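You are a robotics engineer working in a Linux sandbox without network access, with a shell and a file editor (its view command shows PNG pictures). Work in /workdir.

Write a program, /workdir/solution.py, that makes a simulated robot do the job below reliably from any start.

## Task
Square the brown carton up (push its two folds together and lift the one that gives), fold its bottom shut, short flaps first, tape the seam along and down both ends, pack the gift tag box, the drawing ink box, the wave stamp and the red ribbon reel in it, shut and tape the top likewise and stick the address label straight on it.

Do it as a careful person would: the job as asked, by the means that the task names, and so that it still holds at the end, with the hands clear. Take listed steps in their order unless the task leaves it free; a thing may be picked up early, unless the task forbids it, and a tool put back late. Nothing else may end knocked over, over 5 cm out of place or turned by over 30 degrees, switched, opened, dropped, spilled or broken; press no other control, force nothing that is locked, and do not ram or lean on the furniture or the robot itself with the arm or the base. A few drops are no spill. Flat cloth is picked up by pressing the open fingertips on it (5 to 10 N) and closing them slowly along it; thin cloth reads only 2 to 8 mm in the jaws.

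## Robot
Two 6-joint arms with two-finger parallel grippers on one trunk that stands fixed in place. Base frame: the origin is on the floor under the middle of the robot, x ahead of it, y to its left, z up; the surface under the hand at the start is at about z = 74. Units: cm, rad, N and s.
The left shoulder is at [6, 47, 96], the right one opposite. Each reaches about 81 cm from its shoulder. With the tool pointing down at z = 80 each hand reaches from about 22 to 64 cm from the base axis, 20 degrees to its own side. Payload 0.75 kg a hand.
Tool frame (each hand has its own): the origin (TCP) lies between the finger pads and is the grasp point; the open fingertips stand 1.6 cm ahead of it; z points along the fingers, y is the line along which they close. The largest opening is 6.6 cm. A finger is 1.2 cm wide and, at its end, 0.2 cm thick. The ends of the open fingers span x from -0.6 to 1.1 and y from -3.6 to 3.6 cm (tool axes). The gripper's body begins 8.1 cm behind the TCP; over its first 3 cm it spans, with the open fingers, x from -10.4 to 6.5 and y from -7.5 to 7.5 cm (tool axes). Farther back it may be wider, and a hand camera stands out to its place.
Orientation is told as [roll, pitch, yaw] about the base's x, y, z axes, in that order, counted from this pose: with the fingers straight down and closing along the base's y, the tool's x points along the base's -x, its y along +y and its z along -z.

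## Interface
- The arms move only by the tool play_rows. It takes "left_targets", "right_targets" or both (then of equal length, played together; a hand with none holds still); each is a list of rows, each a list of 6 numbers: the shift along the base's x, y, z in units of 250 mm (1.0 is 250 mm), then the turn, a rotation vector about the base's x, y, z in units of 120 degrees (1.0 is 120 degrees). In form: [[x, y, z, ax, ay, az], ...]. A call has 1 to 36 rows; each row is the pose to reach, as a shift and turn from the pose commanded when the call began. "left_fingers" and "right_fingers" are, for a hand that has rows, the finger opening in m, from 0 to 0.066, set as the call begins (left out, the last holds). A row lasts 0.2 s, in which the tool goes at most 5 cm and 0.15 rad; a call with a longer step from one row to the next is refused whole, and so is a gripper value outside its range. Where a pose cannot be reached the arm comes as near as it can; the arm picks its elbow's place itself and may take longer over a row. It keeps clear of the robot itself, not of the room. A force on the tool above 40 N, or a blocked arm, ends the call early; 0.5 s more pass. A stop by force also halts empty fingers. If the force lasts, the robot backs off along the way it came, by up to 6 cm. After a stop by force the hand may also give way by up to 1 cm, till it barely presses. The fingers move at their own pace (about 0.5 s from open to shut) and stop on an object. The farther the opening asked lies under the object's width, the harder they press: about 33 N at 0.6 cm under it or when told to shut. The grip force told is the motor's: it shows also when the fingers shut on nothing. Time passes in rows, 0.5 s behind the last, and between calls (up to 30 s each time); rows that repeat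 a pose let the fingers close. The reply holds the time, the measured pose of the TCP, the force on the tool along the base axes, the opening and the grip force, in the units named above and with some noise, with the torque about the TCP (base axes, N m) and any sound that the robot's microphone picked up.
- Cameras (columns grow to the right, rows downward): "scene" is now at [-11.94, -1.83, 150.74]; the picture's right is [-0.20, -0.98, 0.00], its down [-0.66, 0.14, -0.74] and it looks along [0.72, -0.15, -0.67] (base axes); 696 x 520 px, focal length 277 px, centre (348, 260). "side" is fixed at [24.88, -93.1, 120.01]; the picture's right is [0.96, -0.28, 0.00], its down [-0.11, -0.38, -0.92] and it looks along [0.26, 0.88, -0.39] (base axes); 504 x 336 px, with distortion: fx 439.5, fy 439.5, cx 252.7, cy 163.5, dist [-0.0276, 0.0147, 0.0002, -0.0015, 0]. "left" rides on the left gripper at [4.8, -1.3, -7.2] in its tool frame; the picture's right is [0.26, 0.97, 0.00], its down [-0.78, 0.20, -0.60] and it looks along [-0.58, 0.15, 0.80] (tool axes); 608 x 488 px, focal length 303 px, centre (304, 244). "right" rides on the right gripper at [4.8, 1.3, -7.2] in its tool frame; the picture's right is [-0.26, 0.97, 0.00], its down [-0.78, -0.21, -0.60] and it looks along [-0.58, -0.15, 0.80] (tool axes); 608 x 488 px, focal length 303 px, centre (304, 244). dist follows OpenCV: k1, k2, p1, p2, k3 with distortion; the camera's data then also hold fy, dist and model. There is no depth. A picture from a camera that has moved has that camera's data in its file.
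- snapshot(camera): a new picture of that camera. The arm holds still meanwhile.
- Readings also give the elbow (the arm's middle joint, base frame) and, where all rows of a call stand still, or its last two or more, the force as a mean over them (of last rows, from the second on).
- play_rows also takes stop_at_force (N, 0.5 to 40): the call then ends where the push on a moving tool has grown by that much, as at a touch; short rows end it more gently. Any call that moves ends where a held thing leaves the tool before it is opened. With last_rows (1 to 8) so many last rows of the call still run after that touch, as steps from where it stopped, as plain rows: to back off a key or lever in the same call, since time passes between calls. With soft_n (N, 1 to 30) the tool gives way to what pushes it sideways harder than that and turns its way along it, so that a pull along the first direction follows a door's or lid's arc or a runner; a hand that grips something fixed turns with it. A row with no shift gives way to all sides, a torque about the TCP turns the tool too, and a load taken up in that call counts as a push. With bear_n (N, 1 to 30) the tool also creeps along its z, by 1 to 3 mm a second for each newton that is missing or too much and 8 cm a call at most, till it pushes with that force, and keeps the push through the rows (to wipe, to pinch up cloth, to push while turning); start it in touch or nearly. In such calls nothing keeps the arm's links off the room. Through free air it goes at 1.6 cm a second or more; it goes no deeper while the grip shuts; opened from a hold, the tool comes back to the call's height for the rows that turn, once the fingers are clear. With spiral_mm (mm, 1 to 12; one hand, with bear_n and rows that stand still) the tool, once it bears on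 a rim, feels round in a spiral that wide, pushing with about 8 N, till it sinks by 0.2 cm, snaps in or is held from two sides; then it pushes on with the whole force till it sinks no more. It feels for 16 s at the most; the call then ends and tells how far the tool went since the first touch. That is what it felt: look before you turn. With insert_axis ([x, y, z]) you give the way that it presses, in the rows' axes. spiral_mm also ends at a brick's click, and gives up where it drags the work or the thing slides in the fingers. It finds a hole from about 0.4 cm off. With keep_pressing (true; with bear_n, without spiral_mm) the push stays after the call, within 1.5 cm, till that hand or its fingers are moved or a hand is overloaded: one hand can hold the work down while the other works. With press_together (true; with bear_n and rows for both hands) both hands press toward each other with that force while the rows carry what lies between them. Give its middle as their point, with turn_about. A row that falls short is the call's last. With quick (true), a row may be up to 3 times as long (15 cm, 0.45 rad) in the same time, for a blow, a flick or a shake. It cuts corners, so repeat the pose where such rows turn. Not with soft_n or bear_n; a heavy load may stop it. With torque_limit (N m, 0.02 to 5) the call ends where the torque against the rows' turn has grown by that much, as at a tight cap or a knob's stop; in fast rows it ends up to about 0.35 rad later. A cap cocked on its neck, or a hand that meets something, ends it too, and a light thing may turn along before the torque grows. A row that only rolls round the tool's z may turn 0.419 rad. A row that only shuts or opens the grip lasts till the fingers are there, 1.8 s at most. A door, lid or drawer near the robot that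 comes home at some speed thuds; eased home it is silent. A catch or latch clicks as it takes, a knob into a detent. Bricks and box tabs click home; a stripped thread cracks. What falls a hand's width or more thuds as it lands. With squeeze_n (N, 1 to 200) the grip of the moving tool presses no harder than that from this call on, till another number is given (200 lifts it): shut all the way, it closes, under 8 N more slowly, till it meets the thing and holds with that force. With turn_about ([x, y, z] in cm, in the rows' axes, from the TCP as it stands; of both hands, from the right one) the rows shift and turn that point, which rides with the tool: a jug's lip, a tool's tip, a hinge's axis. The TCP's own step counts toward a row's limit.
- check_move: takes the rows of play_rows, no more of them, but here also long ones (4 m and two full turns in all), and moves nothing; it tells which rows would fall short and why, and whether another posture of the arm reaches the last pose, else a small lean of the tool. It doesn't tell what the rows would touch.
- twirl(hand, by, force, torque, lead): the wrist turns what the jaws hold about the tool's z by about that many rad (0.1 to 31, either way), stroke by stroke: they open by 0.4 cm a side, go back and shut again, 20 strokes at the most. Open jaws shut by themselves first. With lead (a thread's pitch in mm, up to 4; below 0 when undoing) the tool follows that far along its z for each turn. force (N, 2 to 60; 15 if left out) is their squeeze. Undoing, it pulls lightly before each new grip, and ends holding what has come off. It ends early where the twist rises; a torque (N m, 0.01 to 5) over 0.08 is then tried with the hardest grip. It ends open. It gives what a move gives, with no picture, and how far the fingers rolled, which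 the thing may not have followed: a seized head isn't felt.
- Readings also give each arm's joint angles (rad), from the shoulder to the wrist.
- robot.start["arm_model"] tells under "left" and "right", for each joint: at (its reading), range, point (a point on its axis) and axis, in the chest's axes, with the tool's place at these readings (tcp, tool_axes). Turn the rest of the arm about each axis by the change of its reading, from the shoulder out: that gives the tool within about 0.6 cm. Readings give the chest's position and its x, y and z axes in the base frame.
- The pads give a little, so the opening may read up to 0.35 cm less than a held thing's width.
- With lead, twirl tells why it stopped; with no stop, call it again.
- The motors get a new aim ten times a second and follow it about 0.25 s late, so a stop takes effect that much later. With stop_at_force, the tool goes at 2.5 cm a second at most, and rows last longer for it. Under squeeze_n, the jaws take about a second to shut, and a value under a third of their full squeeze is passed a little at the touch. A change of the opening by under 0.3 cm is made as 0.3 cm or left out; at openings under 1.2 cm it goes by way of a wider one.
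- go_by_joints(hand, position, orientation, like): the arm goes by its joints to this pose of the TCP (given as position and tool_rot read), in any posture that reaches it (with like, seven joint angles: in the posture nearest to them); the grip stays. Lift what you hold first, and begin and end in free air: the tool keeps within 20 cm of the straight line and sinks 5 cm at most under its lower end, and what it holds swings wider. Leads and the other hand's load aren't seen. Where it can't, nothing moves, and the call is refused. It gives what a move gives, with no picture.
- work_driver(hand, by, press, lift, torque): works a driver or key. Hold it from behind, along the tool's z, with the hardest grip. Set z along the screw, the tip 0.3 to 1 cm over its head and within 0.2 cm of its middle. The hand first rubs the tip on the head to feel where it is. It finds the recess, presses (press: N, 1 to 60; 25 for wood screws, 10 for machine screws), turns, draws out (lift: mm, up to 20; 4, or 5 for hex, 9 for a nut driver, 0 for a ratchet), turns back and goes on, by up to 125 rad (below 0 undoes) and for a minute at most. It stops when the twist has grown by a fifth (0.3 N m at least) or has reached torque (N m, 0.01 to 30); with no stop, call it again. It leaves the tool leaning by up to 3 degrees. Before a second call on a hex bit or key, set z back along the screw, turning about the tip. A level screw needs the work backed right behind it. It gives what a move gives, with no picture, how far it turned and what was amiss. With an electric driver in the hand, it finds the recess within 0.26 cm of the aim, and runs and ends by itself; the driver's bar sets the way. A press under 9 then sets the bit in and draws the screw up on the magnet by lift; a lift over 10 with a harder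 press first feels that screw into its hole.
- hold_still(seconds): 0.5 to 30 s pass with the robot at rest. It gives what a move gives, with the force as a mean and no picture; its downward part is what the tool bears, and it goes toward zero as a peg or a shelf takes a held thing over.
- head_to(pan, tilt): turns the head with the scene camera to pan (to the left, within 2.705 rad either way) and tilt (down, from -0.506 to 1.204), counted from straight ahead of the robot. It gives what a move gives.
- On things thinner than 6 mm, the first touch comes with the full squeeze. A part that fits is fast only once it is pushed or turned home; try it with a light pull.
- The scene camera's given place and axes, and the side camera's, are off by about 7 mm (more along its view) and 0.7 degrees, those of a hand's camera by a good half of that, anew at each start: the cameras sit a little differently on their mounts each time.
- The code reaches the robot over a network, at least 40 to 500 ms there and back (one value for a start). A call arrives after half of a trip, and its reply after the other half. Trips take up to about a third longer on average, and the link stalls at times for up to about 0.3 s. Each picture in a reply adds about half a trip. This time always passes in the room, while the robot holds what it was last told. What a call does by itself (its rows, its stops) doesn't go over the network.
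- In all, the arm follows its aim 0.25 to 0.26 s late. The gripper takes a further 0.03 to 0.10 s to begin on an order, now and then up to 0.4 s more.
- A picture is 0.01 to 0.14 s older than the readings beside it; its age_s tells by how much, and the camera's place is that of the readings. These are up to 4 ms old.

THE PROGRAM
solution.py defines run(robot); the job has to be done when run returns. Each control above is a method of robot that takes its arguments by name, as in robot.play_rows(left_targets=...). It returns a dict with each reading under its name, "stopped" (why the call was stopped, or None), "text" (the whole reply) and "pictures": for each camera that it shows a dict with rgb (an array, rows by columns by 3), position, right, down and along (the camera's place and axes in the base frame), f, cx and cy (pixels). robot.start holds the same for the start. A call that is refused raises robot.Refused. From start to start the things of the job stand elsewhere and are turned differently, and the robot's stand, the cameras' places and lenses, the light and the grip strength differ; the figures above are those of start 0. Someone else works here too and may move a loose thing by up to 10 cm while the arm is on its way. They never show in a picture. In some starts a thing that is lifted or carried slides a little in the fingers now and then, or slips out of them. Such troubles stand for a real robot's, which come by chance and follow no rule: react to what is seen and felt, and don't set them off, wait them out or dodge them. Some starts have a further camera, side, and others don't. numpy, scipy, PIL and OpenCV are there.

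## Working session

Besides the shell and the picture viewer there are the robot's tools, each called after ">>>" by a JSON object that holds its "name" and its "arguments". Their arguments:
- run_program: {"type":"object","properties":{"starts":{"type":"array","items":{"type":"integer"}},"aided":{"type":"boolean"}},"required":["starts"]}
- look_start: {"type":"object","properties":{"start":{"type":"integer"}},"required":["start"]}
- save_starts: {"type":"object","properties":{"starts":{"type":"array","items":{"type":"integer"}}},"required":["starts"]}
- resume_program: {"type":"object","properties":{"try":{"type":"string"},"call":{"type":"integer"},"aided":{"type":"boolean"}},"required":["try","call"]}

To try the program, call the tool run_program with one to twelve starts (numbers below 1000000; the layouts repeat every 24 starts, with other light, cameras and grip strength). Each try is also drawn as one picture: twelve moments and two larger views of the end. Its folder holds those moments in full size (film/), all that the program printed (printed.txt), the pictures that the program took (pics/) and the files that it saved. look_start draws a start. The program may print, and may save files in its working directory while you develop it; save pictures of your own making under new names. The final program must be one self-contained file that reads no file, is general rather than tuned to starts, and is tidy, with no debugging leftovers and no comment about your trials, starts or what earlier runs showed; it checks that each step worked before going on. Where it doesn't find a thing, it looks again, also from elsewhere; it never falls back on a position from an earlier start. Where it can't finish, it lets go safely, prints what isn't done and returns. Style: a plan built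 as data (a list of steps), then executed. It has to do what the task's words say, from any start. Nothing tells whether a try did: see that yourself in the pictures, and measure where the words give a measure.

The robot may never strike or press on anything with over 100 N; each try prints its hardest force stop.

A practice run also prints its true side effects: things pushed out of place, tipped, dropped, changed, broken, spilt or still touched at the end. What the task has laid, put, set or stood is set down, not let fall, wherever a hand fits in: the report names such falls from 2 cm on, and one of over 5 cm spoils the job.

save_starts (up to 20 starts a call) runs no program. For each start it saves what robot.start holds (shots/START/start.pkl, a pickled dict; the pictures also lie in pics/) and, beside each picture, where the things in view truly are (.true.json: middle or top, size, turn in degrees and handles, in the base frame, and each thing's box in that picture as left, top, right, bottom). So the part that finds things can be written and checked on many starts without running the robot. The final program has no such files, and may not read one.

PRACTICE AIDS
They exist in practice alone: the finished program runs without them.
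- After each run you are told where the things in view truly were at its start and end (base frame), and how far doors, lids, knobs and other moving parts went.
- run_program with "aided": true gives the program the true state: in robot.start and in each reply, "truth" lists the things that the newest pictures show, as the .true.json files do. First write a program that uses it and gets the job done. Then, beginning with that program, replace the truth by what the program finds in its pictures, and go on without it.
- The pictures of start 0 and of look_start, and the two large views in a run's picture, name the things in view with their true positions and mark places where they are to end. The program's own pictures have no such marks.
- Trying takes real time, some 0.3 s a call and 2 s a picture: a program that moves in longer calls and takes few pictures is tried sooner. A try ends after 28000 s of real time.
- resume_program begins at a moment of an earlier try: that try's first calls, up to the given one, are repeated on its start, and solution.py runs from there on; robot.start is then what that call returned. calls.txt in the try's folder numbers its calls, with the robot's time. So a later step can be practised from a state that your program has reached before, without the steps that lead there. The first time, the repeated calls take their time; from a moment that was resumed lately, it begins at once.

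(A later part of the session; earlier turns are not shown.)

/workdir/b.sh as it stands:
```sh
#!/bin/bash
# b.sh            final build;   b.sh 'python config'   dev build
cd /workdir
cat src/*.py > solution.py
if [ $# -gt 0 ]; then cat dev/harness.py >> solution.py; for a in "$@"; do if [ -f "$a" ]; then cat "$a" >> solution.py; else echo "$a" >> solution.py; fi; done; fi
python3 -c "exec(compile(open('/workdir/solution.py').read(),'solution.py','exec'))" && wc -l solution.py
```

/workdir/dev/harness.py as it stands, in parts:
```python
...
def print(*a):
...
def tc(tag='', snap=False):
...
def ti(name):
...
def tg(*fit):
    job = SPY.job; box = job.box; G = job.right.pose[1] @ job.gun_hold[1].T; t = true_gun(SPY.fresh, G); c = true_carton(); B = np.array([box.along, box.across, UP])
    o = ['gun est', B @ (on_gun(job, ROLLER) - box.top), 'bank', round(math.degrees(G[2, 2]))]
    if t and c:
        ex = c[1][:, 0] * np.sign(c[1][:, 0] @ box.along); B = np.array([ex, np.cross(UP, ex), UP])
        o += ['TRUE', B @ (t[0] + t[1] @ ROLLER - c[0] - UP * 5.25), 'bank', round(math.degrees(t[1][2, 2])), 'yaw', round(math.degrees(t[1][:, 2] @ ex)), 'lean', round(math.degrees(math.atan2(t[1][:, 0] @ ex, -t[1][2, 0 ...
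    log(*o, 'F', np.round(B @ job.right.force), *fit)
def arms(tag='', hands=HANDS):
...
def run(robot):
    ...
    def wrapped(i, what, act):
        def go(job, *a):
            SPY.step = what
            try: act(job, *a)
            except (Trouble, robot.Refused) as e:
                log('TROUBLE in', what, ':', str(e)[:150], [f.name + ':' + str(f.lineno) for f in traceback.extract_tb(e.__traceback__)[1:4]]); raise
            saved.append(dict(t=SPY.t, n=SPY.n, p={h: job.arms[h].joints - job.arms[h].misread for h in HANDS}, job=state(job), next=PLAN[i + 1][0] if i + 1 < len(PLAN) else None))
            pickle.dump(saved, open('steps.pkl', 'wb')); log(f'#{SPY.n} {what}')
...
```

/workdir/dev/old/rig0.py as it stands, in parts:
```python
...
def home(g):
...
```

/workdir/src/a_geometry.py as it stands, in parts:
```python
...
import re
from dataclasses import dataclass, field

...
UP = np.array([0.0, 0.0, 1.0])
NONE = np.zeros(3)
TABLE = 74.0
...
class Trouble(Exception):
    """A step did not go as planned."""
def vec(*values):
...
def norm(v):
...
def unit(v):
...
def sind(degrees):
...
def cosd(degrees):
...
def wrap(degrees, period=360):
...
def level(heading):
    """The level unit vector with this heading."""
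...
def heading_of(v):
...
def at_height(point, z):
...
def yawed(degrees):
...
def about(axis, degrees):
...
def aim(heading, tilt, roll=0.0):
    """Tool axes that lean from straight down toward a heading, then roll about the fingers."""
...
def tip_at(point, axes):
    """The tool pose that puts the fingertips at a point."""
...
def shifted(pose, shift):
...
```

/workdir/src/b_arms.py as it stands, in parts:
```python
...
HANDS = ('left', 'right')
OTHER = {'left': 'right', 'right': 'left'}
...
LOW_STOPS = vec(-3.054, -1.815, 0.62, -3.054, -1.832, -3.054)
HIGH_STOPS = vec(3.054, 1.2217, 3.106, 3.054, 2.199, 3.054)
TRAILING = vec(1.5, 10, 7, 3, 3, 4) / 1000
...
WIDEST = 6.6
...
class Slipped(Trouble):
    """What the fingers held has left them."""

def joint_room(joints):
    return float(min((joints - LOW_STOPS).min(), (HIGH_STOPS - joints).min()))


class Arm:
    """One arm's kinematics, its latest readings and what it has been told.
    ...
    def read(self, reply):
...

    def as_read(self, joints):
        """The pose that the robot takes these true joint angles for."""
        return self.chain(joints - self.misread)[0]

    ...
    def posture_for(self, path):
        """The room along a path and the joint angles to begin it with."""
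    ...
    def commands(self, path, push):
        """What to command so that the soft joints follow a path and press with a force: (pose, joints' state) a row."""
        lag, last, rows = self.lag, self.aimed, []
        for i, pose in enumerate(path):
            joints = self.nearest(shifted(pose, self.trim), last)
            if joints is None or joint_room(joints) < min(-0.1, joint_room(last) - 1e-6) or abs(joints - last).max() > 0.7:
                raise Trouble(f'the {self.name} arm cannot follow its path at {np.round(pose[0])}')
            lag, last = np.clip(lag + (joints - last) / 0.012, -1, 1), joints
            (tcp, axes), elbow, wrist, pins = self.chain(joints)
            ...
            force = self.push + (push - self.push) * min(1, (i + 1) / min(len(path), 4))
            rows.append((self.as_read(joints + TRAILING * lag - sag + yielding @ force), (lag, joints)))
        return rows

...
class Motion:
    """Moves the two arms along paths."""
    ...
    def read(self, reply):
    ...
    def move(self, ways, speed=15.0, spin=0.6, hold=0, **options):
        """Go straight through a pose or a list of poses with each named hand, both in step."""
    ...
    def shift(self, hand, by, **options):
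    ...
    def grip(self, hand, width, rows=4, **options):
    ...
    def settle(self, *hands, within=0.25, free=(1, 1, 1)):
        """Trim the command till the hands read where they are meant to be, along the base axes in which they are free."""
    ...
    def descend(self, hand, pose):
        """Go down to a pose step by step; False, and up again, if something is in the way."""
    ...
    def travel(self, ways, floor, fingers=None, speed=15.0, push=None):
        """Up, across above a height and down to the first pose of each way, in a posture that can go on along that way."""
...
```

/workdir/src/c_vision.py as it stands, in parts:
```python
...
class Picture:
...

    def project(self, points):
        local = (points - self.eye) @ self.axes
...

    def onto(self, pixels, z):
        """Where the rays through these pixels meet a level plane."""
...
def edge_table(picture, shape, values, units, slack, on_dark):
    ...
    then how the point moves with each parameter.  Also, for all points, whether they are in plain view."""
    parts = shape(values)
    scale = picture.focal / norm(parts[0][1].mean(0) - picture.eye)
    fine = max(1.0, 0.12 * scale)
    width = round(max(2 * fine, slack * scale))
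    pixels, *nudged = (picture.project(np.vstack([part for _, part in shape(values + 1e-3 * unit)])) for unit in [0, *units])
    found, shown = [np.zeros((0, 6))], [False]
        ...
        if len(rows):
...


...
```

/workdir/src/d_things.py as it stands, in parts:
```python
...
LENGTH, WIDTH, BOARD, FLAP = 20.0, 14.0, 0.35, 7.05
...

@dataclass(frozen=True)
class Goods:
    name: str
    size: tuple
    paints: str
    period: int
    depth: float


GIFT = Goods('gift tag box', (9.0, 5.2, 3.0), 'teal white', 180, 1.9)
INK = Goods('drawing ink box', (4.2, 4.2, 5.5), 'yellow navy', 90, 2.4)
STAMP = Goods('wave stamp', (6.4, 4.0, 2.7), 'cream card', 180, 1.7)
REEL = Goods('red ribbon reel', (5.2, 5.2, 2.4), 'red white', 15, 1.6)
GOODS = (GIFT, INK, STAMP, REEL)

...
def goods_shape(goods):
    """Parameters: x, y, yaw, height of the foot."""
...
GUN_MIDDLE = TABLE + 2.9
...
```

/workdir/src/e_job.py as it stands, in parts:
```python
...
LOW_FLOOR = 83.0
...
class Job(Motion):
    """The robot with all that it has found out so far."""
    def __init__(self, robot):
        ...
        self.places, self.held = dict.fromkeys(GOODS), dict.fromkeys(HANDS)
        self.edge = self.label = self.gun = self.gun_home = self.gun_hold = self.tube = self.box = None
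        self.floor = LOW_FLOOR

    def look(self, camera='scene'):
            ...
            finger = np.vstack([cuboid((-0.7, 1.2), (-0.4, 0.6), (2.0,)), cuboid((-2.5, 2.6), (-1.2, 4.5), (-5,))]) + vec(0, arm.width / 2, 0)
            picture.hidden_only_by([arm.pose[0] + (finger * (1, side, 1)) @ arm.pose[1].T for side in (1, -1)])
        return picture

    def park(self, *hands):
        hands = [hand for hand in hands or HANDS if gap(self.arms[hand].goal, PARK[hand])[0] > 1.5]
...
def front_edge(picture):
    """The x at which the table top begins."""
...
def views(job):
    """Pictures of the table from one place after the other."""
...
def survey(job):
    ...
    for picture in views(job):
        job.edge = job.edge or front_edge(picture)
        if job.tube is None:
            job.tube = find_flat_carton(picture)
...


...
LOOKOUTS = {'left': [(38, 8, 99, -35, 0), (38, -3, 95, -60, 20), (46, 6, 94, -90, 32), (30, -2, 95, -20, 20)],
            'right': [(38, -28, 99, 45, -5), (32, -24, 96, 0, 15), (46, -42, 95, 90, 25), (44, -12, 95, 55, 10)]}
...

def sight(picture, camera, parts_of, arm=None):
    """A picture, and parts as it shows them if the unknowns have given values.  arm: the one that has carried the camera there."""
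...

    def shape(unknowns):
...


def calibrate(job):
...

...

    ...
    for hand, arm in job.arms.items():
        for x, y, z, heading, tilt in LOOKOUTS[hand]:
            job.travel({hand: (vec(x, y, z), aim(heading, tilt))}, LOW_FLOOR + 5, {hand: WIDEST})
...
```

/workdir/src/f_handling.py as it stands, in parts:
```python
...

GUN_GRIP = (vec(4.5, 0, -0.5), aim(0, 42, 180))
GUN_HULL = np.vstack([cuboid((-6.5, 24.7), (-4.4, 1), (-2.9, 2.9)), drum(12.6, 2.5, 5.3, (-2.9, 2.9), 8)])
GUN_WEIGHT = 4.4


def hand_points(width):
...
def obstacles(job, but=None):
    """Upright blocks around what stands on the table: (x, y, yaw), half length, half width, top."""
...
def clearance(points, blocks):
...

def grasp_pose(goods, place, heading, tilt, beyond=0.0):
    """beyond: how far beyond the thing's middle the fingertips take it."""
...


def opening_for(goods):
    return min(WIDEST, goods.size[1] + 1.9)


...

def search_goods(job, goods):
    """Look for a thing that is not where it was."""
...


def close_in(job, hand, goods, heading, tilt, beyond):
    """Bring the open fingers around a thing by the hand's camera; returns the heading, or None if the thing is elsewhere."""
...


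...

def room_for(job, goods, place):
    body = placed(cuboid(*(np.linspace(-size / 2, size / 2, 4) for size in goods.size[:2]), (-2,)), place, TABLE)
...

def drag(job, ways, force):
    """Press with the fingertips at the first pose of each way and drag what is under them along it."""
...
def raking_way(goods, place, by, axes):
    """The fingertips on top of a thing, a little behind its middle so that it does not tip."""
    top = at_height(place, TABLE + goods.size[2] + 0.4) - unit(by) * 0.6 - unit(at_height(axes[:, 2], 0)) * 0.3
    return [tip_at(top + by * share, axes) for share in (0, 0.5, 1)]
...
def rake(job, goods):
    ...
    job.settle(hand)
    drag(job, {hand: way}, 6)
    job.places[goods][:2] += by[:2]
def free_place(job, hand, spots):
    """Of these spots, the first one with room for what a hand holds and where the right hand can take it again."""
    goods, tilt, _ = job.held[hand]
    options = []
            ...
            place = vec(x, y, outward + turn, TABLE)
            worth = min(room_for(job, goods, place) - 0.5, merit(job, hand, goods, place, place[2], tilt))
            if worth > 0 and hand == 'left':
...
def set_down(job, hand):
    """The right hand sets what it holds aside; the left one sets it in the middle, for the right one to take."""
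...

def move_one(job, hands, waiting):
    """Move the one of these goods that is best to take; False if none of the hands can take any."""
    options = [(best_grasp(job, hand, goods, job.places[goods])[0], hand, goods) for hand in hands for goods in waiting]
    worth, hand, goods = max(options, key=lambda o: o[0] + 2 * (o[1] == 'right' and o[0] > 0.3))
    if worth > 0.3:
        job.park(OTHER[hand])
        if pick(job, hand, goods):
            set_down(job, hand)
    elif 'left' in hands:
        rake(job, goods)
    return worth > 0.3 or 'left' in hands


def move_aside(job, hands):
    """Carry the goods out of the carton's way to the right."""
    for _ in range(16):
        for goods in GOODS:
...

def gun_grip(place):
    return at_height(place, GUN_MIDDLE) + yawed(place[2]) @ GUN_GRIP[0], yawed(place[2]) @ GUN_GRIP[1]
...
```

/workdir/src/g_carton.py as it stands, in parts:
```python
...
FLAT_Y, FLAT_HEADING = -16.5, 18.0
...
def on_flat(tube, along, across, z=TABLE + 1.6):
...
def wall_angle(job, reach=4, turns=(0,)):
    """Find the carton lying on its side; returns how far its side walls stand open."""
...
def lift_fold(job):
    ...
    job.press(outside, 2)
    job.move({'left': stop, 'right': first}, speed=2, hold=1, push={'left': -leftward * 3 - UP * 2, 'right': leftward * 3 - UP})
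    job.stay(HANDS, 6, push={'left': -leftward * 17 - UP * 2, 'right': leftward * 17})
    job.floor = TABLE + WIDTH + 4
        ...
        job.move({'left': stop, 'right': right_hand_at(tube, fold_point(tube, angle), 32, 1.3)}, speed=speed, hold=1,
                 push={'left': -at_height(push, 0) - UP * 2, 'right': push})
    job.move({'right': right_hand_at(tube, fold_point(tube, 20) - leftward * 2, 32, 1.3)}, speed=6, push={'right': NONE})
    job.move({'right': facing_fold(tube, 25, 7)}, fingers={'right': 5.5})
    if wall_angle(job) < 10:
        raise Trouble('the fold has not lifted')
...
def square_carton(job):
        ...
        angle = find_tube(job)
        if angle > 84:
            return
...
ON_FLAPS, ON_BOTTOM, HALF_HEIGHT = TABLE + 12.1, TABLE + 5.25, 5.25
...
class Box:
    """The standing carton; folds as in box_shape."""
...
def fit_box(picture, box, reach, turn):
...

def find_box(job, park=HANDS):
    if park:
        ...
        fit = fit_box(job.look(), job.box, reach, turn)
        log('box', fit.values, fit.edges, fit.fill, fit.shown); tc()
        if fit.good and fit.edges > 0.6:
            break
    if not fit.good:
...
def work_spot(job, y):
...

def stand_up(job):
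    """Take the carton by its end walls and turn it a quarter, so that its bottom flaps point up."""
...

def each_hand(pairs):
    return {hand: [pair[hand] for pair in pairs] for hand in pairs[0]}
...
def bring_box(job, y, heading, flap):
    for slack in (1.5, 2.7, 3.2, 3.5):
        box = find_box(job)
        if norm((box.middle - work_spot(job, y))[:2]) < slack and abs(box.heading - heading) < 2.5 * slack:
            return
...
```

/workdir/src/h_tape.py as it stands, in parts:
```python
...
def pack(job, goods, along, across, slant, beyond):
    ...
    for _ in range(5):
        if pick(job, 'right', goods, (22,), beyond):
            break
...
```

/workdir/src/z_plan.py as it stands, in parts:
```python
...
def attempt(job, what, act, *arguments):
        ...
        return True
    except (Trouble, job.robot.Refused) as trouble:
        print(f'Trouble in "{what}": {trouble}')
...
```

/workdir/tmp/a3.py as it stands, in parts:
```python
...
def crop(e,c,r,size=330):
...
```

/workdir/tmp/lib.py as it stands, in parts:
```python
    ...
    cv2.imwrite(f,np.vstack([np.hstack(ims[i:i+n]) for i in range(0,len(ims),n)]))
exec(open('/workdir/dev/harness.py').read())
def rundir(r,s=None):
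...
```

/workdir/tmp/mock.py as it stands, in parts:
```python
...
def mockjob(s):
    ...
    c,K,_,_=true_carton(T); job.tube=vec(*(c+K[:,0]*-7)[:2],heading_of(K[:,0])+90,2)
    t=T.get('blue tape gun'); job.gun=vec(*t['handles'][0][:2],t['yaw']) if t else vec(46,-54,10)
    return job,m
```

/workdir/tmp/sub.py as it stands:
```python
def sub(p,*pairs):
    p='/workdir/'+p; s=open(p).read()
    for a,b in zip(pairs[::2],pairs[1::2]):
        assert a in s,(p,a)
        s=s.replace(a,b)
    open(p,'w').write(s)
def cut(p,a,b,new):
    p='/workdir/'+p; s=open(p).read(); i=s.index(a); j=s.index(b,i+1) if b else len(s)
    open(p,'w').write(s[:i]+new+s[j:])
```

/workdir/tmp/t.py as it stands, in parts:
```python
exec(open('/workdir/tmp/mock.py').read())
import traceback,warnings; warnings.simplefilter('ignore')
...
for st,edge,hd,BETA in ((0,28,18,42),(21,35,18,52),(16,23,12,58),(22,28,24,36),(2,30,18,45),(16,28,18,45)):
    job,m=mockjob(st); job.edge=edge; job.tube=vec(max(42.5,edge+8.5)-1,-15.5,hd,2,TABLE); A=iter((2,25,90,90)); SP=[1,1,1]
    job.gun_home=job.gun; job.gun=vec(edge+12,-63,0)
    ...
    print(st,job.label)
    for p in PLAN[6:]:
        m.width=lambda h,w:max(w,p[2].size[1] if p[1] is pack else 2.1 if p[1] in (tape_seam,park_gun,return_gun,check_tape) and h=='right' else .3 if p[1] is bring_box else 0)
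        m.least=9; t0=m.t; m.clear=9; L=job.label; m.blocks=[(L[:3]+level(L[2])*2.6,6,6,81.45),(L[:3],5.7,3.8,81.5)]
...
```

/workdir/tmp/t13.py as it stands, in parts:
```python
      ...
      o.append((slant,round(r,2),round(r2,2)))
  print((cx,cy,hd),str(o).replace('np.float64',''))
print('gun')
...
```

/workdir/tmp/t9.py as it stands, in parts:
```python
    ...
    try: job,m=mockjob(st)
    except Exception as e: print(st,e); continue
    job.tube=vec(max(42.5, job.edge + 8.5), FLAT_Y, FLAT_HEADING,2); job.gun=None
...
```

```bash
cd /workdir; cp -r src dev/old/src_081; cat > tmp/e.py <<'E'
exec(open('/workdir/tmp/sub.py').read())
# joint limits in readings
sub('src/b_arms.py',
'''def joint_room(joints):
    return float(min((joints - LOW_STOPS).min(), (HIGH_STOPS - joints).min()))


''','',
'''    def as_read(self, joints):''','''    def room(self, joints):
        """The least distance from the joints' stops."""
        return float(np.minimum(joints - self.misread - LOW_STOPS, HIGH_STOPS - joints + self.misread).min())

    def as_read(self, joints):''',
'joint_room(','self.room(',
'''            rows.append((self.as_read(joints + TRAILING * lag - sag + yielding @ force), (lag, joints)))''',
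'''            told = np.clip(joints + TRAILING * lag - sag + yielding @ force, LOW_STOPS + self.misread - 0.01, HIGH_STOPS + self.misread + 0.01)
            rows.append((self.as_read(told), (lag, joints)))''')
sub('src/c_vision.py',
'''    def project(self, points):''','''    def crop(self, edge):
        """Leave out all that is seen in front of the table's edge."""
        rows, cols = np.indices(self.clear.shape).reshape(2, -1)
        self.clear *= (self.onto(np.column_stack([cols, rows]), TABLE)[:, 0] > edge - 0.3).reshape(self.clear.shape)
        self.paints = {}

    def project(self, points):''')
sub('src/e_job.py',
'''for side in (1, -1)])
        return picture''','''for side in (1, -1)])
        if self.edge:
            picture.crop(self.edge)
        return picture''',
'''        job.edge = job.edge or front_edge(picture)
''','''        if job.edge is None:
            job.edge = front_edge(picture)
            picture.crop(job.edge)
''',
'self.gun_home = self.gun_hold =','self.gun_home = self.gun_tilt = self.gun_hold =',
'''        for x, y, z, heading, tilt in LOOKOUTS[hand]:''','''        for x, y, z, heading, tilt in LOOKOUTS[hand]:''',
'''    parts = shape(values)
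    scale''' if False else 'import_nothing' if False else '''def sight(picture''','''def sight(picture''')
sub('src/c_vision.py','''    parts = shape(values)
    scale =''','''    parts = shape(values)
    if not parts:
        return np.zeros((0, 3 + len(units))), [False]
    scale =''')
# gun
cut('src/f_handling.py','def gun_grip(place):',None,'''def gun_way(place, tilt):
    """From above the lying gun down to its handle."""
    pose = at_height(place, GUN_MIDDLE) + yawed(place[2]) @ GUN_GRIP, aim(place[2], tilt, 180)
    return [shifted(pose, UP * 8 + level(place[2]) * max(0, 42 - tilt) / 6), pose]


def easiest(arm, ways):
    """The key of the first way that leaves the joints room enough, else of the one that leaves most."""
    return max(ways, key=lambda key: min(arm.posture_for([shifted(ways[key][0], UP * 3)] + ways[key])[0], 0.12))


def take_gun(job, tilts=(42, 47, 36, 30)):
    arm = job.right
    if arm.load is not None:
        return
    for _ in range(4):
        planned = job.gun
        tilt = easiest(arm, {tilt: gun_way(planned, tilt) for tilt in tilts})
        job.travel({'right': gun_way(planned, tilt)}, job.floor, {'right': 5.5})
        job.gun = find_gun(job.look('right'), planned, 12)
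        t = SPY.fresh.get('blue tape gun')
        log('gun', tilt, planned, job.gun, t and (t['handles'], t['yaw']))
        if job.gun is None:
            job.gun = next((found for picture in views(job) if (found := find_gun(picture, planned, 16)) is not None), planned)
        elif norm(job.gun[:2] - planned[:2]) < 3.5 and abs(job.gun[2] - planned[2]) < 8:
            break
    else:
        raise Trouble('the tape gun is not to be found')
    pose = gun_way(job.gun, tilt)[1]
    job.move({'right': shifted(pose, UP * 3.5)}, speed=10)
    job.settle('right')
    job.move({'right': pose}, speed=6, hold=1)
    job.grip('right', 0, 5, squeeze_n=200)
    if not 1.6 < arm.width < 3.0:
        raise Trouble(f'the tape gun is not rightly in the fingers ({arm.width} cm)')
    if job.gun_home is None:
        job.gun_home = job.gun
    arm.load, job.gun, job.gun_tilt = (GUN_HULL - GUN_GRIP) @ aim(0, tilt, 180), None, tilt
    job.gun_hold = vec(4.7, 0, 0), aim(0, tilt + 4, 180)
    job.shift('right', UP * 4, speed=6, push={'right': UP * GUN_WEIGHT})


def lay_gun(job, place):
    """Lay the gun down at a place; turned a little about its middle, if the wrist would have to pass its dead point."""
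    places = {turn: place + (yawed(place[2]) - yawed(place[2] + turn)) @ GUN_CENTRE + UP * turn for turn in (0, 6, 12, -6, 18, -12, -18)}
    place = places[easiest(job.right, {turn: gun_way(turned, job.gun_tilt) for turn, turned in places.items()})]
    above, pose = gun_way(place, job.gun_tilt)
    job.travel({'right': [shifted(pose, UP * 5), pose]}, job.floor + 1.5, push={'right': UP * GUN_WEIGHT})
    job.move({'right': shifted(pose, UP * 0.6)}, speed=4, push={'right': NONE}, hold=1)
    job.right.load, job.gun = None, place
    job.grip('right', 5.5)
    job.shift('right', UP * 6 - level(place[2]) * job.gun_tilt / 20, speed=8)


def park_gun(job):
    take_gun(job, (42, 15, 5))
    lay_gun(job, vec(job.edge + 12, -63, 0))


def return_gun(job):
    take_gun(job)
    lay_gun(job, job.gun_home)
''')
sub('src/f_handling.py','GUN_GRIP = (vec(4.5, 0, -0.5), aim(0, 42, 180))','GUN_GRIP, GUN_CENTRE = vec(4.5, 0, -0.5), vec(9.4, 1.8, 0)',
'''    above, pose = gun_way(place, job.gun_tilt)''','''    pose = gun_way(place, job.gun_tilt)[1]''',
'- unit(by) * 0.6 -','- unit(by) * 1.1 -','drag(job, {hand: way}, 6)','drag(job, {hand: way}, 5)')
# grasping askew
cut('src/f_handling.py','def opening_for(goods):','def search_goods(','''def span(goods, askew):
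    """How wide a thing is between fingers that stand askew to it."""
    return goods.size[1] / cosd(askew) + 1.3 * abs(math.tan(math.radians(askew)))


def opening_for(goods, askew=0):
    return min(WIDEST, span(goods, askew) + 1.9)


def merit(job, hand, goods, place, grasp):
    """How well a hand can come down around a thing; below 0 if it cannot."""
    pose = grasp.pose(goods, place)
    room, joints = job.arms[hand].posture_for([shifted(pose, UP * 7), pose])
    if room < 0.04 or span(goods, grasp.askew) > WIDEST - 0.8:
        return -9.0
    clear = clearance(pose[0] + hand_points(opening_for(goods, grasp.askew)) @ pose[1].T, obstacles(job, goods))
    return min(clear - 0.2, 1.0) + min(room, 0.3) * (clear > 0.2) * (joints[4] > 0) - abs(grasp.tilt - 20) * 0.004 - abs(grasp.askew) * 0.015


def best_grasp(job, hand, goods, place, tilts=(20, 8, 30, 42), askews=(0,), beyond=0.0):
    """(merit, grasp) of the best way to take a thing."""
    outward = heading_of(place[:3] - job.arms[hand].shoulder)
    grasps = [Grasp(wrap(place[2] + turn + askew), tilt, askew, beyond) for turn in range(0, 360, goods.period) for askew in askews for tilt in tilts]
    return max(((merit(job, hand, goods, place, grasp) - abs(wrap(grasp.heading - outward)) * 0.001, grasp)
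                for grasp in grasps if abs(wrap(grasp.heading - outward)) < 125), key=lambda option: option[0])


''')
cut('src/f_handling.py','def grasp_pose(','def span(','''@dataclass(frozen=True)
class Grasp:
    """askew: how far the hand is turned from the thing's length; beyond: how far beyond its middle the fingertips take it."""
    heading: float
    tilt: float
    askew: float = 0.0
    beyond: float = 0.0

    def pose(self, goods, place):
        ahead = self.beyond + goods.depth / 2 * math.tan(math.radians(self.tilt))
        return tip_at(at_height(place, place[3] + goods.size[2] - goods.depth) + level(self.heading) * ahead, aim(self.heading, self.tilt))


''')
cut('src/f_handling.py','def close_in(','def room_for(','''def close_in(job, hand, goods, grasp):
    """Bring the open fingers around a thing by the hand's camera; returns the grasp as it then is, or None if the thing is elsewhere."""
    planned = job.places[goods]
    for reach in (13, 3):
        place = find_goods(job.look(hand), goods, job.places[goods], reach)
        if place is None: log('lost', goods.name, reach)
        if place is None and reach > 3:
            search_goods(job, goods)
            return None
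        if place is None:
            break
        job.places[goods] = np.append(place[:3], TABLE)
        turn = 0 if goods is REEL else wrap(place[2] + grasp.askew - grasp.heading, goods.period)
        log(goods.name, hand, round(grasp.heading), grasp.tilt, grasp.askew, 'moved', place[:2] - planned[:2], round(turn), 'z', place[3] - 74, 'err', ti(goods.name) and place[:2] - ti(goods.name)[0][:2])
        if norm(place[:2] - planned[:2]) > 4 or abs(turn) > 12:
            return None
        grasp, place[3] = replace(grasp, heading=grasp.heading + turn), TABLE + np.clip(place[3] - TABLE, -0.4, 0.6)
        pose = grasp.pose(goods, place)
        job.move({hand: shifted(pose, UP * (goods.depth + 1.3))}, speed=8)
        job.settle(hand, within=0.15)
    return grasp if job.descend(hand, pose) else None


def pick(job, hand, goods, **choices):
    """Take a thing from the table; False if this hand cannot get at it."""
    arm = job.arms[hand]
    for _ in range(5):
        if job.places[goods] is None:
            search_goods(job, goods)
        worth, grasp = best_grasp(job, hand, goods, job.places[goods], **choices)
        if worth < -1:
            return False
        pose = grasp.pose(goods, job.places[goods])
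        job.travel({hand: [shifted(pose, UP * 9 - level(grasp.heading) * (6 - grasp.tilt / 10)), pose]}, job.floor, {hand: opening_for(goods, grasp.askew)})
        grasp = close_in(job, hand, goods, grasp)
        if grasp is None:
            continue
        job.grip(hand, 0, 6, squeeze_n=16)
        log('   width', arm.width)
        if not goods.size[1] - 0.65 < arm.width < span(goods, grasp.askew) + 0.35:
            raise Trouble(f'the {goods.name} is not rightly in the fingers ({arm.width} cm)')
        corners = goods_shape(goods)(vec(*job.places[goods][:2], grasp.heading - grasp.askew, TABLE))[0][1]
        arm.load = (corners - arm.pose[0]) @ arm.pose[1]
        job.held[hand], job.places[goods] = (goods, grasp), None
        job.shift(hand, UP * 2.5, speed=6)
        return True
    raise Trouble(f'the {goods.name} does not stay where it is seen')


def check_hold(job, hand):
    if job.arms[hand].width < job.held[hand][0].size[1] - 1:
        raise Slipped(f'the {job.held[hand][0].name} has slipped')


def put(job, hand, place):
    """Set what a hand holds down on the table."""
    goods, grasp = job.held[hand]
    pose = replace(grasp, heading=place[2] + grasp.askew).pose(goods, place)
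    job.travel({hand: [shifted(pose, UP * 2), pose]}, job.floor)
    check_hold(job, hand)
    job.settle(hand, within=0.4)
    job.move({hand: shifted(pose, -UP * 0.15)}, speed=4, hold=1)
    job.arms[hand].load, job.held[hand], job.places[goods] = None, None, place
    job.grip(hand, opening_for(goods, grasp.askew), 3)
    job.shift(hand, UP * (goods.depth + 2), speed=8)


''')
sub('src/f_handling.py','''    goods, tilt, _ = job.held[hand]''','''    goods, grasp = job.held[hand]''',
'merit(job, hand, goods, place, place[2], tilt))','merit(job, hand, goods, place, replace(grasp, heading=place[2] + grasp.askew)))')
cut('src/f_handling.py','def move_one(','def move_aside(','''def move_one(job, hands, waiting):
    """Move the one of these goods that is best to take; False if none of the hands can take any."""
    for choices in ({}, dict(tilts=(30, 42, 47), askews=(-32, -24, -14, -7, 7, 14, 24, 32)))[:len(hands)]:
        options = [(best_grasp(job, hand, goods, job.places[goods], **choices)[0], hand, goods) for hand in hands for goods in waiting]
        worth, hand, goods = max(options, key=lambda o: o[0] + 2 * (o[1] == 'right' and o[0] > 0.3))
        if worth > 0.3:
            job.park(OTHER[hand])
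            if pick(job, hand, goods, **choices):
                set_down(job, hand)
            return True
    if 'left' in hands:
        rake(job, goods)
    return 'left' in hands


''')
sub('src/a_geometry.py','import dataclass, field','import dataclass, field, replace')
sub('src/h_tape.py',"pick(job, 'right', goods, (22,), beyond)","pick(job, 'right', goods, tilts=(22,), beyond=beyond)")
# standing up
cut('src/g_carton.py','def stand_up(job):','def each_hand(','''def tip_up(job):
    """Pinch the near flap of the top wall and swing the carton up by a quarter turn."""
    tube = job.tube
    middle, end = on_flat(tube, 0, -WIDTH / 2 * cosd(tube[3]), TABLE + BOARD + WIDTH / 2), work_spot(job, -14.5)
    pinch = yawed(tube[2]) @ vec(-10.7, -1 - WIDTH / 2 * cosd(tube[3]), 7.25)

    def pose(turn, clear=0.0, back=0.0):
        axes = yawed((20 - tube[2]) * turn / 90) @ about(level(tube[2] + 90), turn)
        height = TABLE + clear + (ON_FLAPS - TABLE) * sind(turn) + (BOARD + WIDTH / 2) * cosd(turn)
        return at_height(middle + (end - middle) * turn / 90, height) + axes @ (pinch - level(tube[2]) * back), axes @ aim(tube[2] + 50, 90, 90)

    carry = [pose(turn, 3) for turn in range(0, 91, 15)]
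    job.travel({'right': [pose(0, back=5), pose(0)] + carry + [pose(90, -0.3)]}, job.floor, {'right': 4.5})
    job.settle('right')
    job.move({'right': pose(0)}, speed=6, hold=1)
    job.grip('right', 0, 4, squeeze_n=200)
    arms('pinched', ['right']); tc(snap=True)
    if not 0.05 < job.right.width < 0.8:
        raise Trouble('the flap is not in the fingers')
    job.box, job.floor = Box(at_height(end, ON_FLAPS), -70), ON_FLAPS + 15
    job.move({'right': carry[:4]}, speed=7, spin=0.4); tc('half', True)
    job.move({'right': carry[4:]}, speed=7, spin=0.4, hold=1); tc('up', True)
    job.move({'right': pose(90, -0.3)}, speed=3, hold=2)
    job.grip('right', 3.5, 3)
    job.move({'right': pose(90, back=5)}, speed=8)


def stands(job):
    job.park()
    return job.box is not None and is_clear(fit_box(job.look(), job.box, 12, 30))


def stand_up(job):
    for _ in range(4):
        if stands(job):
            job.tube = None
            return
        job.box = None
        square_carton(job)
        tip_up(job)
    raise Trouble('the carton does not stand')


''')
sub('src/g_carton.py','''def find_box(job, park=HANDS):''','''def is_clear(fit):
    log('box', fit.values, fit.edges, fit.fill, fit.shown); tc()
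    return fit.good and fit.edges > 0.65


def find_box(job, park=HANDS):''',
'''        log('box', fit.values, fit.edges, fit.fill, fit.shown); tc()
        if fit.good and fit.edges > 0.6:
            break''','''        if is_clear(fit):
            break''',
'''    return fit.good and fit.edges > 0.65


def find_box''','''    return fit.good and fit.edges > 0.65


def find_box''',
"push={'left': -leftward * 3 - UP * 2, 'right': leftward * 3 - UP})","push={'left': -leftward * 4 - UP * 5, 'right': leftward * 3 - UP})",
"push={'left': -leftward * 17 - UP * 2, 'right': leftward * 17})","push={'left': -leftward * 17 - UP * 7, 'right': leftward * 17})\n    arms('folds')",
"push={'left': -at_height(push, 0) - UP * 2, 'right': push})","push={'left': -at_height(push, 0) - UP * 6, 'right': push})",
"    if wall_angle(job) < 10:","    if wall_angle(job, 10) < 10:",
"        if angle > 84:","        if angle > 85:",
'''    box = job.box
    if box.heading > 0:''','''    box = find_box(job)
    if box.heading > 0:''')
sub('src/z_plan.py','''    except (Trouble, job.robot.Refused) as trouble:''','''    except Exception as trouble:''')
sub('dev/harness.py','except (Trouble, robot.Refused) as e:','except Exception as e:',"traceback.extract_tb(e.__traceback__)[1:4]]","traceback.extract_tb(e.__traceback__)[1:(4 if isinstance(e, Trouble) else 12)]]")
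sub('tmp/mock.py',"if t else vec(46,-54,10)","if t else vec(46.5,-53,-5)")
E
python3 tmp/e.py; grep -n "grasp_pose\|gun_grip\|joint_room" src/*.py; cat > tmp/t14.py <<'E'
exec(open('/workdir/tmp/mock.py').read())
import traceback,warnings; warnings.simplefilter('ignore')
log=tc=tg=ti=arms=lambda *a,**k: None
Motion.feel=lambda s,p: (s.move(p),dict.fromkeys(p,0.))[1]
Job.align=lambda *a: None
def find_gun(p,g,r): return g
def find_goods(p,goods,g,r): return g.copy()
_pick=pick
def pick(job,hand,goods,**k):
    m.width=lambda h,w:max(w,goods.size[1]); w,g=best_grasp(job,hand,goods,job.places[goods],**k); o.append(f'{hand[0]}:{goods.name.split()[-2]}:{g.tilt}:{g.askew}' if g.askew else hand[0]); return _pick(job,hand,goods,**k)
_rake=rake
def rake(job,goods): o.append('RAKE '+goods.name); m.width=lambda h,w:w; _rake(job,goods)
for s in range(24):
    job,m=mockjob(s); o=[]; t0=time.time()
    try:
        if s==0:
            for hand in HANDS:
                for x,y,z,h,t in LOOKOUTS[hand]: job.travel({hand:(vec(x,y,z),aim(h,t))},LOW_FLOOR+5); o.append(round(job.arms[hand].room(job.arms[hand].joints),2))
                job.park()
        job.park(); m.width=lambda h,w:max(w,2.1); home=job.gun; park_gun(job); o.append(job.gun_tilt)
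        move_aside(job,('right',)); job.tube=vec(max(42.5,job.edge+8.5),FLAT_Y,FLAT_HEADING,2,TABLE); move_aside(job,HANDS)
        m.width=lambda h,w:max(w,2.1); return_gun(job); o.append((job.gun_tilt,round(job.gun[2]-home[2])))
    except Trouble as e: o+=[e,[f.name+':'+str(f.lineno) for f in traceback.extract_tb(e.__traceback__)][1:]]
    print(s,*o,m.gbj,round(time.time()-t0))
E
python3 tmp/t14.py; python3 tmp/t.py
```

```text
0 0.41 0.41 0.63 0.59 0.75 1.06 0.93 0.67 MOCK limit right [ 55.47 -53.78  84.55] [-0.14  0.49  1.64  0.02  0.75  3.07] ['park_gun:331', 'take_gun:294', 'travel:336', 'play:172', '_play_till_stop:191', 'play_rows:23'] 0 0
1 MOCK limit right [ 55.47 -53.78  84.55] [-0.14  0.49  1.64  0.02  0.75  3.07] ['park_gun:331', 'take_gun:294', 'travel:336', 'play:172', '_play_till_stop:191', 'play_rows:23'] 0 0
2 MOCK limit right [ 55.47 -53.78  84.55] [-0.14  0.49  1.64  0.02  0.75  3.07] ['park_gun:331', 'take_gun:294', 'travel:336', 'play:172', '_play_till_stop:191', 'play_rows:23'] 0 0
3 42 r l r l r l r (42, 0) 0 1
4 MOCK limit right [ 55.47 -53.78  84.55] [-0.14  0.49  1.64  0.02  0.75  3.07] ['park_gun:331', 'take_gun:294', 'travel:336', 'play:172', '_play_till_stop:191', 'play_rows:23'] 0 0
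5 15 r r l r l r (42, 6) 0 1
6 MOCK limit right [ 55.47 -53.78  84.55] [-0.14  0.49  1.64  0.02  0.75  3.07] ['park_gun:331', 'take_gun:294', 'travel:336', 'play:172', '_play_till_stop:191', 'play_rows:23'] 0 0
7 MOCK limit right [ 55.47 -53.78  84.55] [-0.14  0.49  1.64  0.02  0.75  3.07] ['park_gun:331', 'take_gun:294', 'travel:336', 'play:172', '_play_till_stop:191', 'play_rows:23'] 0 0
8 MOCK limit right [ 55.47 -53.78  84.55] [-0.14  0.49  1.64  0.02  0.75  3.07] ['park_gun:331', 'take_gun:294', 'travel:336', 'play:172', '_play_till_stop:191', 'play_rows:23'] 0 0
9 42 r r l r r:wave:42:-14 (42, 0) 0 1
10 MOCK limit right [ 55.47 -53.78  84.55] [-0.14  0.49  1.64  0.02  0.75  3.07] ['park_gun:331', 'take_gun:294', 'travel:336', 'play:172', '_play_till_stop:191', 'play_rows:23'] 0 0
11 MOCK limit right [ 55.47 -53.78  84.55] [-0.14  0.49  1.64  0.02  0.75  3.07] ['park_gun:331', 'take_gun:294', 'travel:336', 'play:172', '_play_till_stop:191', 'play_rows:23'] 0 0
12 MOCK limit right [ 55.47 -53.78  84.55] [-0.14  0.49  1.64  0.02  0.75  3.07] ['park_gun:331', 'take_gun:294', 'travel:336', 'play:172', '_play_till_stop:191', 'play_rows:23'] 0 0
13 42 r r r l r (42, 0) 0 1
14 MOCK limit right [ 55.47 -53.78  84.55] [-0.14  0.49  1.64  0.02  0.75  3.07] ['park_gun:331', 'take_gun:294', 'travel:336', 'play:172', '_play_till_stop:191', 'play_rows:23'] 0 0
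15 MOCK limit right [ 55.47 -53.78  84.55] [-0.14  0.49  1.64  0.02  0.75  3.07] ['park_gun:331', 'take_gun:294', 'travel:336', 'play:172', '_play_till_stop:191', 'play_rows:23'] 0 0
16 MOCK limit right [ 55.47 -53.78  84.55] [-0.14  0.49  1.64  0.02  0.75  3.07] ['park_gun:331', 'take_gun:294', 'travel:336', 'play:172', '_play_till_stop:191', 'play_rows:23'] 0 0
17 MOCK limit right [ 55.47 -53.78  84.55] [-0.14  0.49  1.64  0.02  0.75  3.07] ['park_gun:331', 'take_gun:294', 'travel:336', 'play:172', '_play_till_stop:191', 'play_rows:23'] 0 0
18 MOCK limit right [ 55.47 -53.78  84.55] [-0.14  0.49  1.64  0.02  0.75  3.07] ['park_gun:331', 'take_gun:294', 'travel:336', 'play:172', '_play_till_stop:191', 'play_rows:23'] 0 0
19 MOCK limit right [ 55.47 -53.78  84.55] [-0.14  0.49  1.64  0.02  0.75  3.07] ['park_gun:331', 'take_gun:294', 'travel:336', 'play:172', '_play_till_stop:191', 'play_rows:23'] 0 0
20 MOCK limit right [ 55.47 -53.78  84.55] [-0.14  0.49  1.64  0.02  0.75  3.07] ['park_gun:331', 'take_gun:294', 'travel:336', 'play:172', '_play_till_stop:191', 'play_rows:23'] 0 0
21 MOCK limit right [ 55.47 -53.78  84.55] [-0.14  0.49  1.64  0.02  0.75  3.07] ['park_gun:331', 'take_gun:294', 'travel:336', 'play:172', '_play_till_stop:191', 'play_rows:23'] 0 0
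22 MOCK limit right [ 55.47 -53.78  84.55] [-0.14  0.49  1.64  0.02  0.75  3.07] ['park_gun:331', 'take_gun:294', 'travel:336', 'play:172', '_play_till_stop:191', 'play_rows:23'] 0 0
23 MOCK limit right [ 55.47 -53.78  84.55] [-0.14  0.49  1.64  0.02  0.75  3.07] ['park_gun:331', 'take_gun:294', 'travel:336', 'play:172', '_play_till_stop:191', 'play_rows:23'] 0 0
0 [63.5  6.5  1.  81.5]
28 18 stand it on its top flaps the flap is not in the fingers ['stand_up:309', 'tip_up:288']
21 [69.1 14.1  4.  81.5]
35 18 stand it on its top flaps the flap is not in the fingers ['stand_up:309', 'tip_up:288']
16 [ 53.5  11.9 -14.   81.5]
23 12 stand it on its top flaps the flap is not in the fingers ['stand_up:309', 'tip_up:288']
22 [ 61.2  11.7 -26.   81.5]
28 24 stand it on its top flaps the flap is not in the fingers ['stand_up:309', 'tip_up:288']
2 [58.8  2.6  7.  81.5]
30 18 stand it on its top flaps the flap is not in the fingers ['stand_up:309', 'tip_up:288']
16 [ 53.5  11.9 -14.   81.5]
28 18 stand it on its top flaps the flap is not in the fingers ['stand_up:309', 'tip_up:288']
```

```bash
cd /workdir; cat > tmp/e.py <<'E'
exec(open('/workdir/tmp/sub.py').read())
sub('src/f_handling.py',
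'''def gun_way(place, tilt):
    """From above the lying gun down to its handle."""
    pose = at_height(place, GUN_MIDDLE) + yawed(place[2]) @ GUN_GRIP, aim(place[2], tilt, 180)
    return [shifted(pose, UP * 8 + level(place[2]) * max(0, 42 - tilt) / 6), pose]''',
'''def gun_way(place, grip):
    """From above the lying gun down to its handle.  grip: the hand's tilt and roll."""
    pose = at_height(place, GUN_MIDDLE) + yawed(place[2]) @ GUN_GRIP, aim(place[2], *grip)
    return [shifted(pose, UP * 8), pose]''',
'def take_gun(job, tilts=(42, 47, 36, 30)):','def take_gun(job, grips=WORKING_GRIPS):',
'''        tilt = easiest(arm, {tilt: gun_way(planned, tilt) for tilt in tilts})
        job.travel({'right': gun_way(planned, tilt)}''','''        grip = easiest(arm, {grip: gun_way(planned, grip) for grip in grips})
        job.travel({'right': gun_way(planned, grip)}''',
"log('gun', tilt,","log('gun', grip,",
'gun_way(job.gun, tilt)[1]','gun_way(job.gun, grip)[1]',
'''arm.load, job.gun, job.gun_tilt = (GUN_HULL - GUN_GRIP) @ aim(0, tilt, 180), None, tilt
    job.gun_hold = vec(4.7, 0, 0), aim(0, tilt + 4, 180)''','''arm.load, job.gun, job.gun_grip = (GUN_HULL - GUN_GRIP) @ aim(0, *grip), None, grip
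    job.gun_hold = vec(4.7, 0, 0), aim(0, grip[0] + 4, grip[1])''',
'job.gun_tilt / 20','job.gun_grip[0] / 20','job.gun_tilt','job.gun_grip',
'take_gun(job, (42, 15, 5))','take_gun(job, CARRYING_GRIPS)',
'GUN_WEIGHT = 4.4','''GUN_WEIGHT = 4.4
WORKING_GRIPS, CARRYING_GRIPS = ((42, 180), (47, 180), (36, 180)), ((42, 180), (15, 0), (5, 0))''',
'for turn in (0, 6, 12, -6, 18, -12, -18)','for turn in (0, 5, 10, -5, 15, -10, 20, -15, -20)')
sub('src/e_job.py','self.gun_tilt','self.gun_grip')
sub('tmp/t14.py','job.gun_tilt','job.gun_grip')
sub('tmp/t.py',"else .3 if p[1] is bring_box else 0)","else .3 if p[1] in (bring_box,stand_up) else 0)","A=iter((2,25,90,90))","A=iter((90,90,90,90))","def find_gun(","def stands(job): job.park(); return job.box is not None\ndef find_gun(","PLAN[6:]","PLAN[6:]")
E
python3 tmp/e.py; python3 tmp/t14.py; python3 tmp/t.py
```

```text
0 0.41 0.41 0.63 0.59 0.75 1.06 0.93 0.67 (15, 0) r r r l r ((42, 180), 10) 0 1
1 (15, 0) r r r RAKE wave stamp r ((42, 180), 10) 0 1
2 (15, 0) r r r r ((42, 180), 10) 0 0
3 (42, 180) r l r l r l r ((42, 180), 0) 0 1
4 (15, 0) r r l r l r ((42, 180), 10) 0 1
5 (15, 0) r r l r l r ((42, 180), 5) 0 1
6 (15, 0) r r l r l r ((42, 180), 10) 0 1
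7 (15, 0) r r r l r ((42, 180), 10) 0 1
8 (15, 0) r r r l r ((42, 180), 10) 0 1
9 (42, 180) r r l r r:wave:42:-14 ((42, 180), 0) 0 1
10 (15, 0) r r l r RAKE wave stamp r ((42, 180), 10) 0 1
11 (15, 0) r r l r l r ((42, 180), 10) 0 1
12 (15, 0) r r l r RAKE wave stamp l r ((42, 180), 10) 0 1
13 (42, 180) r r r l r ((42, 180), 0) 0 1
14 (15, 0) r r l r RAKE wave stamp l r ((42, 180), 10) 0 1
15 (15, 0) r r r l r ((42, 180), 10) 0 1
16 (15, 0) l r l r l r l r ((42, 180), 10) 0 1
17 (15, 0) r r l r l r ((42, 180), 10) 0 1
18 (15, 0) r r r l r ((42, 180), 10) 2 1
19 (15, 0) l r l r l r l:wave:30:-14 r ((42, 180), 10) 0 1
20 (15, 0) l r l r l r l r ((42, 180), 10) 0 1
21 (15, 0) r l r l r l r ((42, 180), 10) 0 1
22 (15, 0) r r r l r ((42, 180), 10) 0 1
23 (15, 0) r l r l r r:wave:42:7 ((42, 180), 10) 0 1
0 [63.5  6.5  1.  81.5]
ok 818.6000000000007 2 438
21 [69.1 14.1  4.  81.5]
ok 820.4000000000004 2 438
16 [ 53.5  11.9 -14.   81.5]
    FEEDER slide the carton between the hands 0.9 ('left', [46.0, -3.0, 85.0])
ok 844.8000000000003 2 454
22 [ 61.2  11.7 -26.   81.5]
ok 819.1000000000007 2 437
2 [58.8  2.6  7.  81.5]
     take the address label 0.12 ('left', 6, [41.0, -12.0, 95.0], 53.1)
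     lay the label on the top 0.12 ('left', 6, [41.0, -12.0, 95.0], 53.1)
ok 821.3000000000006 0 435
16 [ 53.5  11.9 -14.   81.5]
    FEEDER slide the carton between the hands 0.9 ('left', [46.0, -3.0, 85.0])
ok 820.6000000000005 2 438
```

```bash
cd /workdir; cat > tmp/t15.py <<'E'
exec(open('/workdir/tmp/mock.py').read())
for s in (1,10,12,14):
    job,m=mockjob(s); place=job.places[STAMP]; job.gun=None; job.tube=vec(max(42.5,job.edge+8.5),FLAT_Y,FLAT_HEADING,2,TABLE)
    for g in GOODS:
        if g is not STAMP: job.places[g]=None
    print(s,place,job.label)
    for hand in HANDS:
        o=[]
        for ask in (0,7,14,20,24,28,32,35):
            w,g=best_grasp(job,hand,STAMP,place,tilts=(8,20,30,36,42,47),askews=(-ask,ask)); p=g.pose(STAMP,place)
            o.append((ask,round(w,2),g.tilt,round(job.arms[hand].posture_for([shifted(p,UP*7),p])[0],2)))
        print('   ',hand,str(o).replace('np.float64','').replace('(','').replace('),',' |').replace(')',''))
E
python3 tmp/t15.py
```

```text
1 [ 62.5  -5.3 -18.   74. ] [62.4  7.8  5.  81.5]
    left [0, -9.02 | 8, -1.0 | 7, -9.02 | 8, -1.0 | 14, -9.01 | 8, -1.0 | 20, -9.0 | 8, -1.0 | 24, -9.0 | 8, -1.0 | 28, -9.0 | 8, -1.0 | 32, -9.01 | 8, -1.0 | 35, -9.01 | 8, -1.0]
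    right [0, -9.05 | 8, -1.0 | 7, -9.05 | 8, -1.0 | 14, -9.04 | 8, -1.0 | 20, -9.03 | 8, -1.0 | 24, -9.03 | 8, -1.0 | 28, -0.15 | 47, 0.05 | 32, 0.22 | 47, 0.08 | 35, 0.4 | 47, 0.09]
10 [  52.2    9.1 -107.    74. ] [ 62.5  11.3 -18.   81.5]
    left [0, -1.79 | 20, 0.16 | 7, -1.58 | 8, 0.06 | 14, -1.72 | 30, 0.26 | 20, -1.62 | 30, 0.29 | 24, -1.24 | 47, 0.3 | 28, -0.93 | 47, 0.33 | 32, -0.27 | 47, 0.35 | 35, -0.01 | 20, 0.04]
    right [0, -9.02 | 8, -1.0 | 7, -9.02 | 8, -1.0 | 14, -9.01 | 8, -1.0 | 20, -9.0 | 8, -1.0 | 24, -9.0 | 8, -1.0 | 28, -9.01 | 8, -1.0 | 32, -9.01 | 8, -1.0 | 35, -9.01 | 8, -1.0]
12 [ 51.7   4.8 -90.   74. ] [60.3 10.1  6.  81.5]
    left [0, -2.1 | 20, 0.15 | 7, -1.88 | 20, 0.18 | 14, -1.97 | 20, 0.21 | 20, -1.93 | 36, 0.32 | 24, -1.83 | 30, 0.31 | 28, -1.67 | 30, 0.32 | 32, -1.21 | 47, 0.15 | 35, -1.02 | 47, 0.1]
    right [0, -9.04 | 8, -1.0 | 7, -0.73 | 47, 0.04 | 14, -0.49 | 42, 0.08 | 20, -0.53 | 36, 0.07 | 24, -0.47 | 36, 0.09 | 28, -0.22 | 36, 0.1 | 32, -0.14 | 36, 0.11 | 35, -0.1 | 36, 0.12]
14 [ 52.9  -3.4 -51.   74. ] [ 65.1   8.4 -12.   81.5]
    left [0, -0.67 | 30, 0.06 | 7, -0.77 | 30, 0.06 | 14, -0.89 | 30, 0.05 | 20, -1.08 | 36, 0.11 | 24, -1.06 | 36, 0.05 | 28, -1.21 | 36, 0.07 | 32, -1.27 | 36, 0.04 | 35, -1.41 | 42, 0.07]
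    right [0, -9.09 | 8, -1.0 | 7, -9.08 | 8, -1.0 | 14, -9.07 | 8, -1.0 | 20, -9.07 | 8, -1.0 | 24, -9.06 | 8, -1.0 | 28, -0.88 | 42, 0.04 | 32, -0.71 | 42, 0.09 | 35, -0.54 | 42, 0.12]
```

```bash
cd /workdir; ./b.sh "EXTRA=inspect" "STOP='fold the long bottom flaps'"
```

```text
2451 solution.py
```

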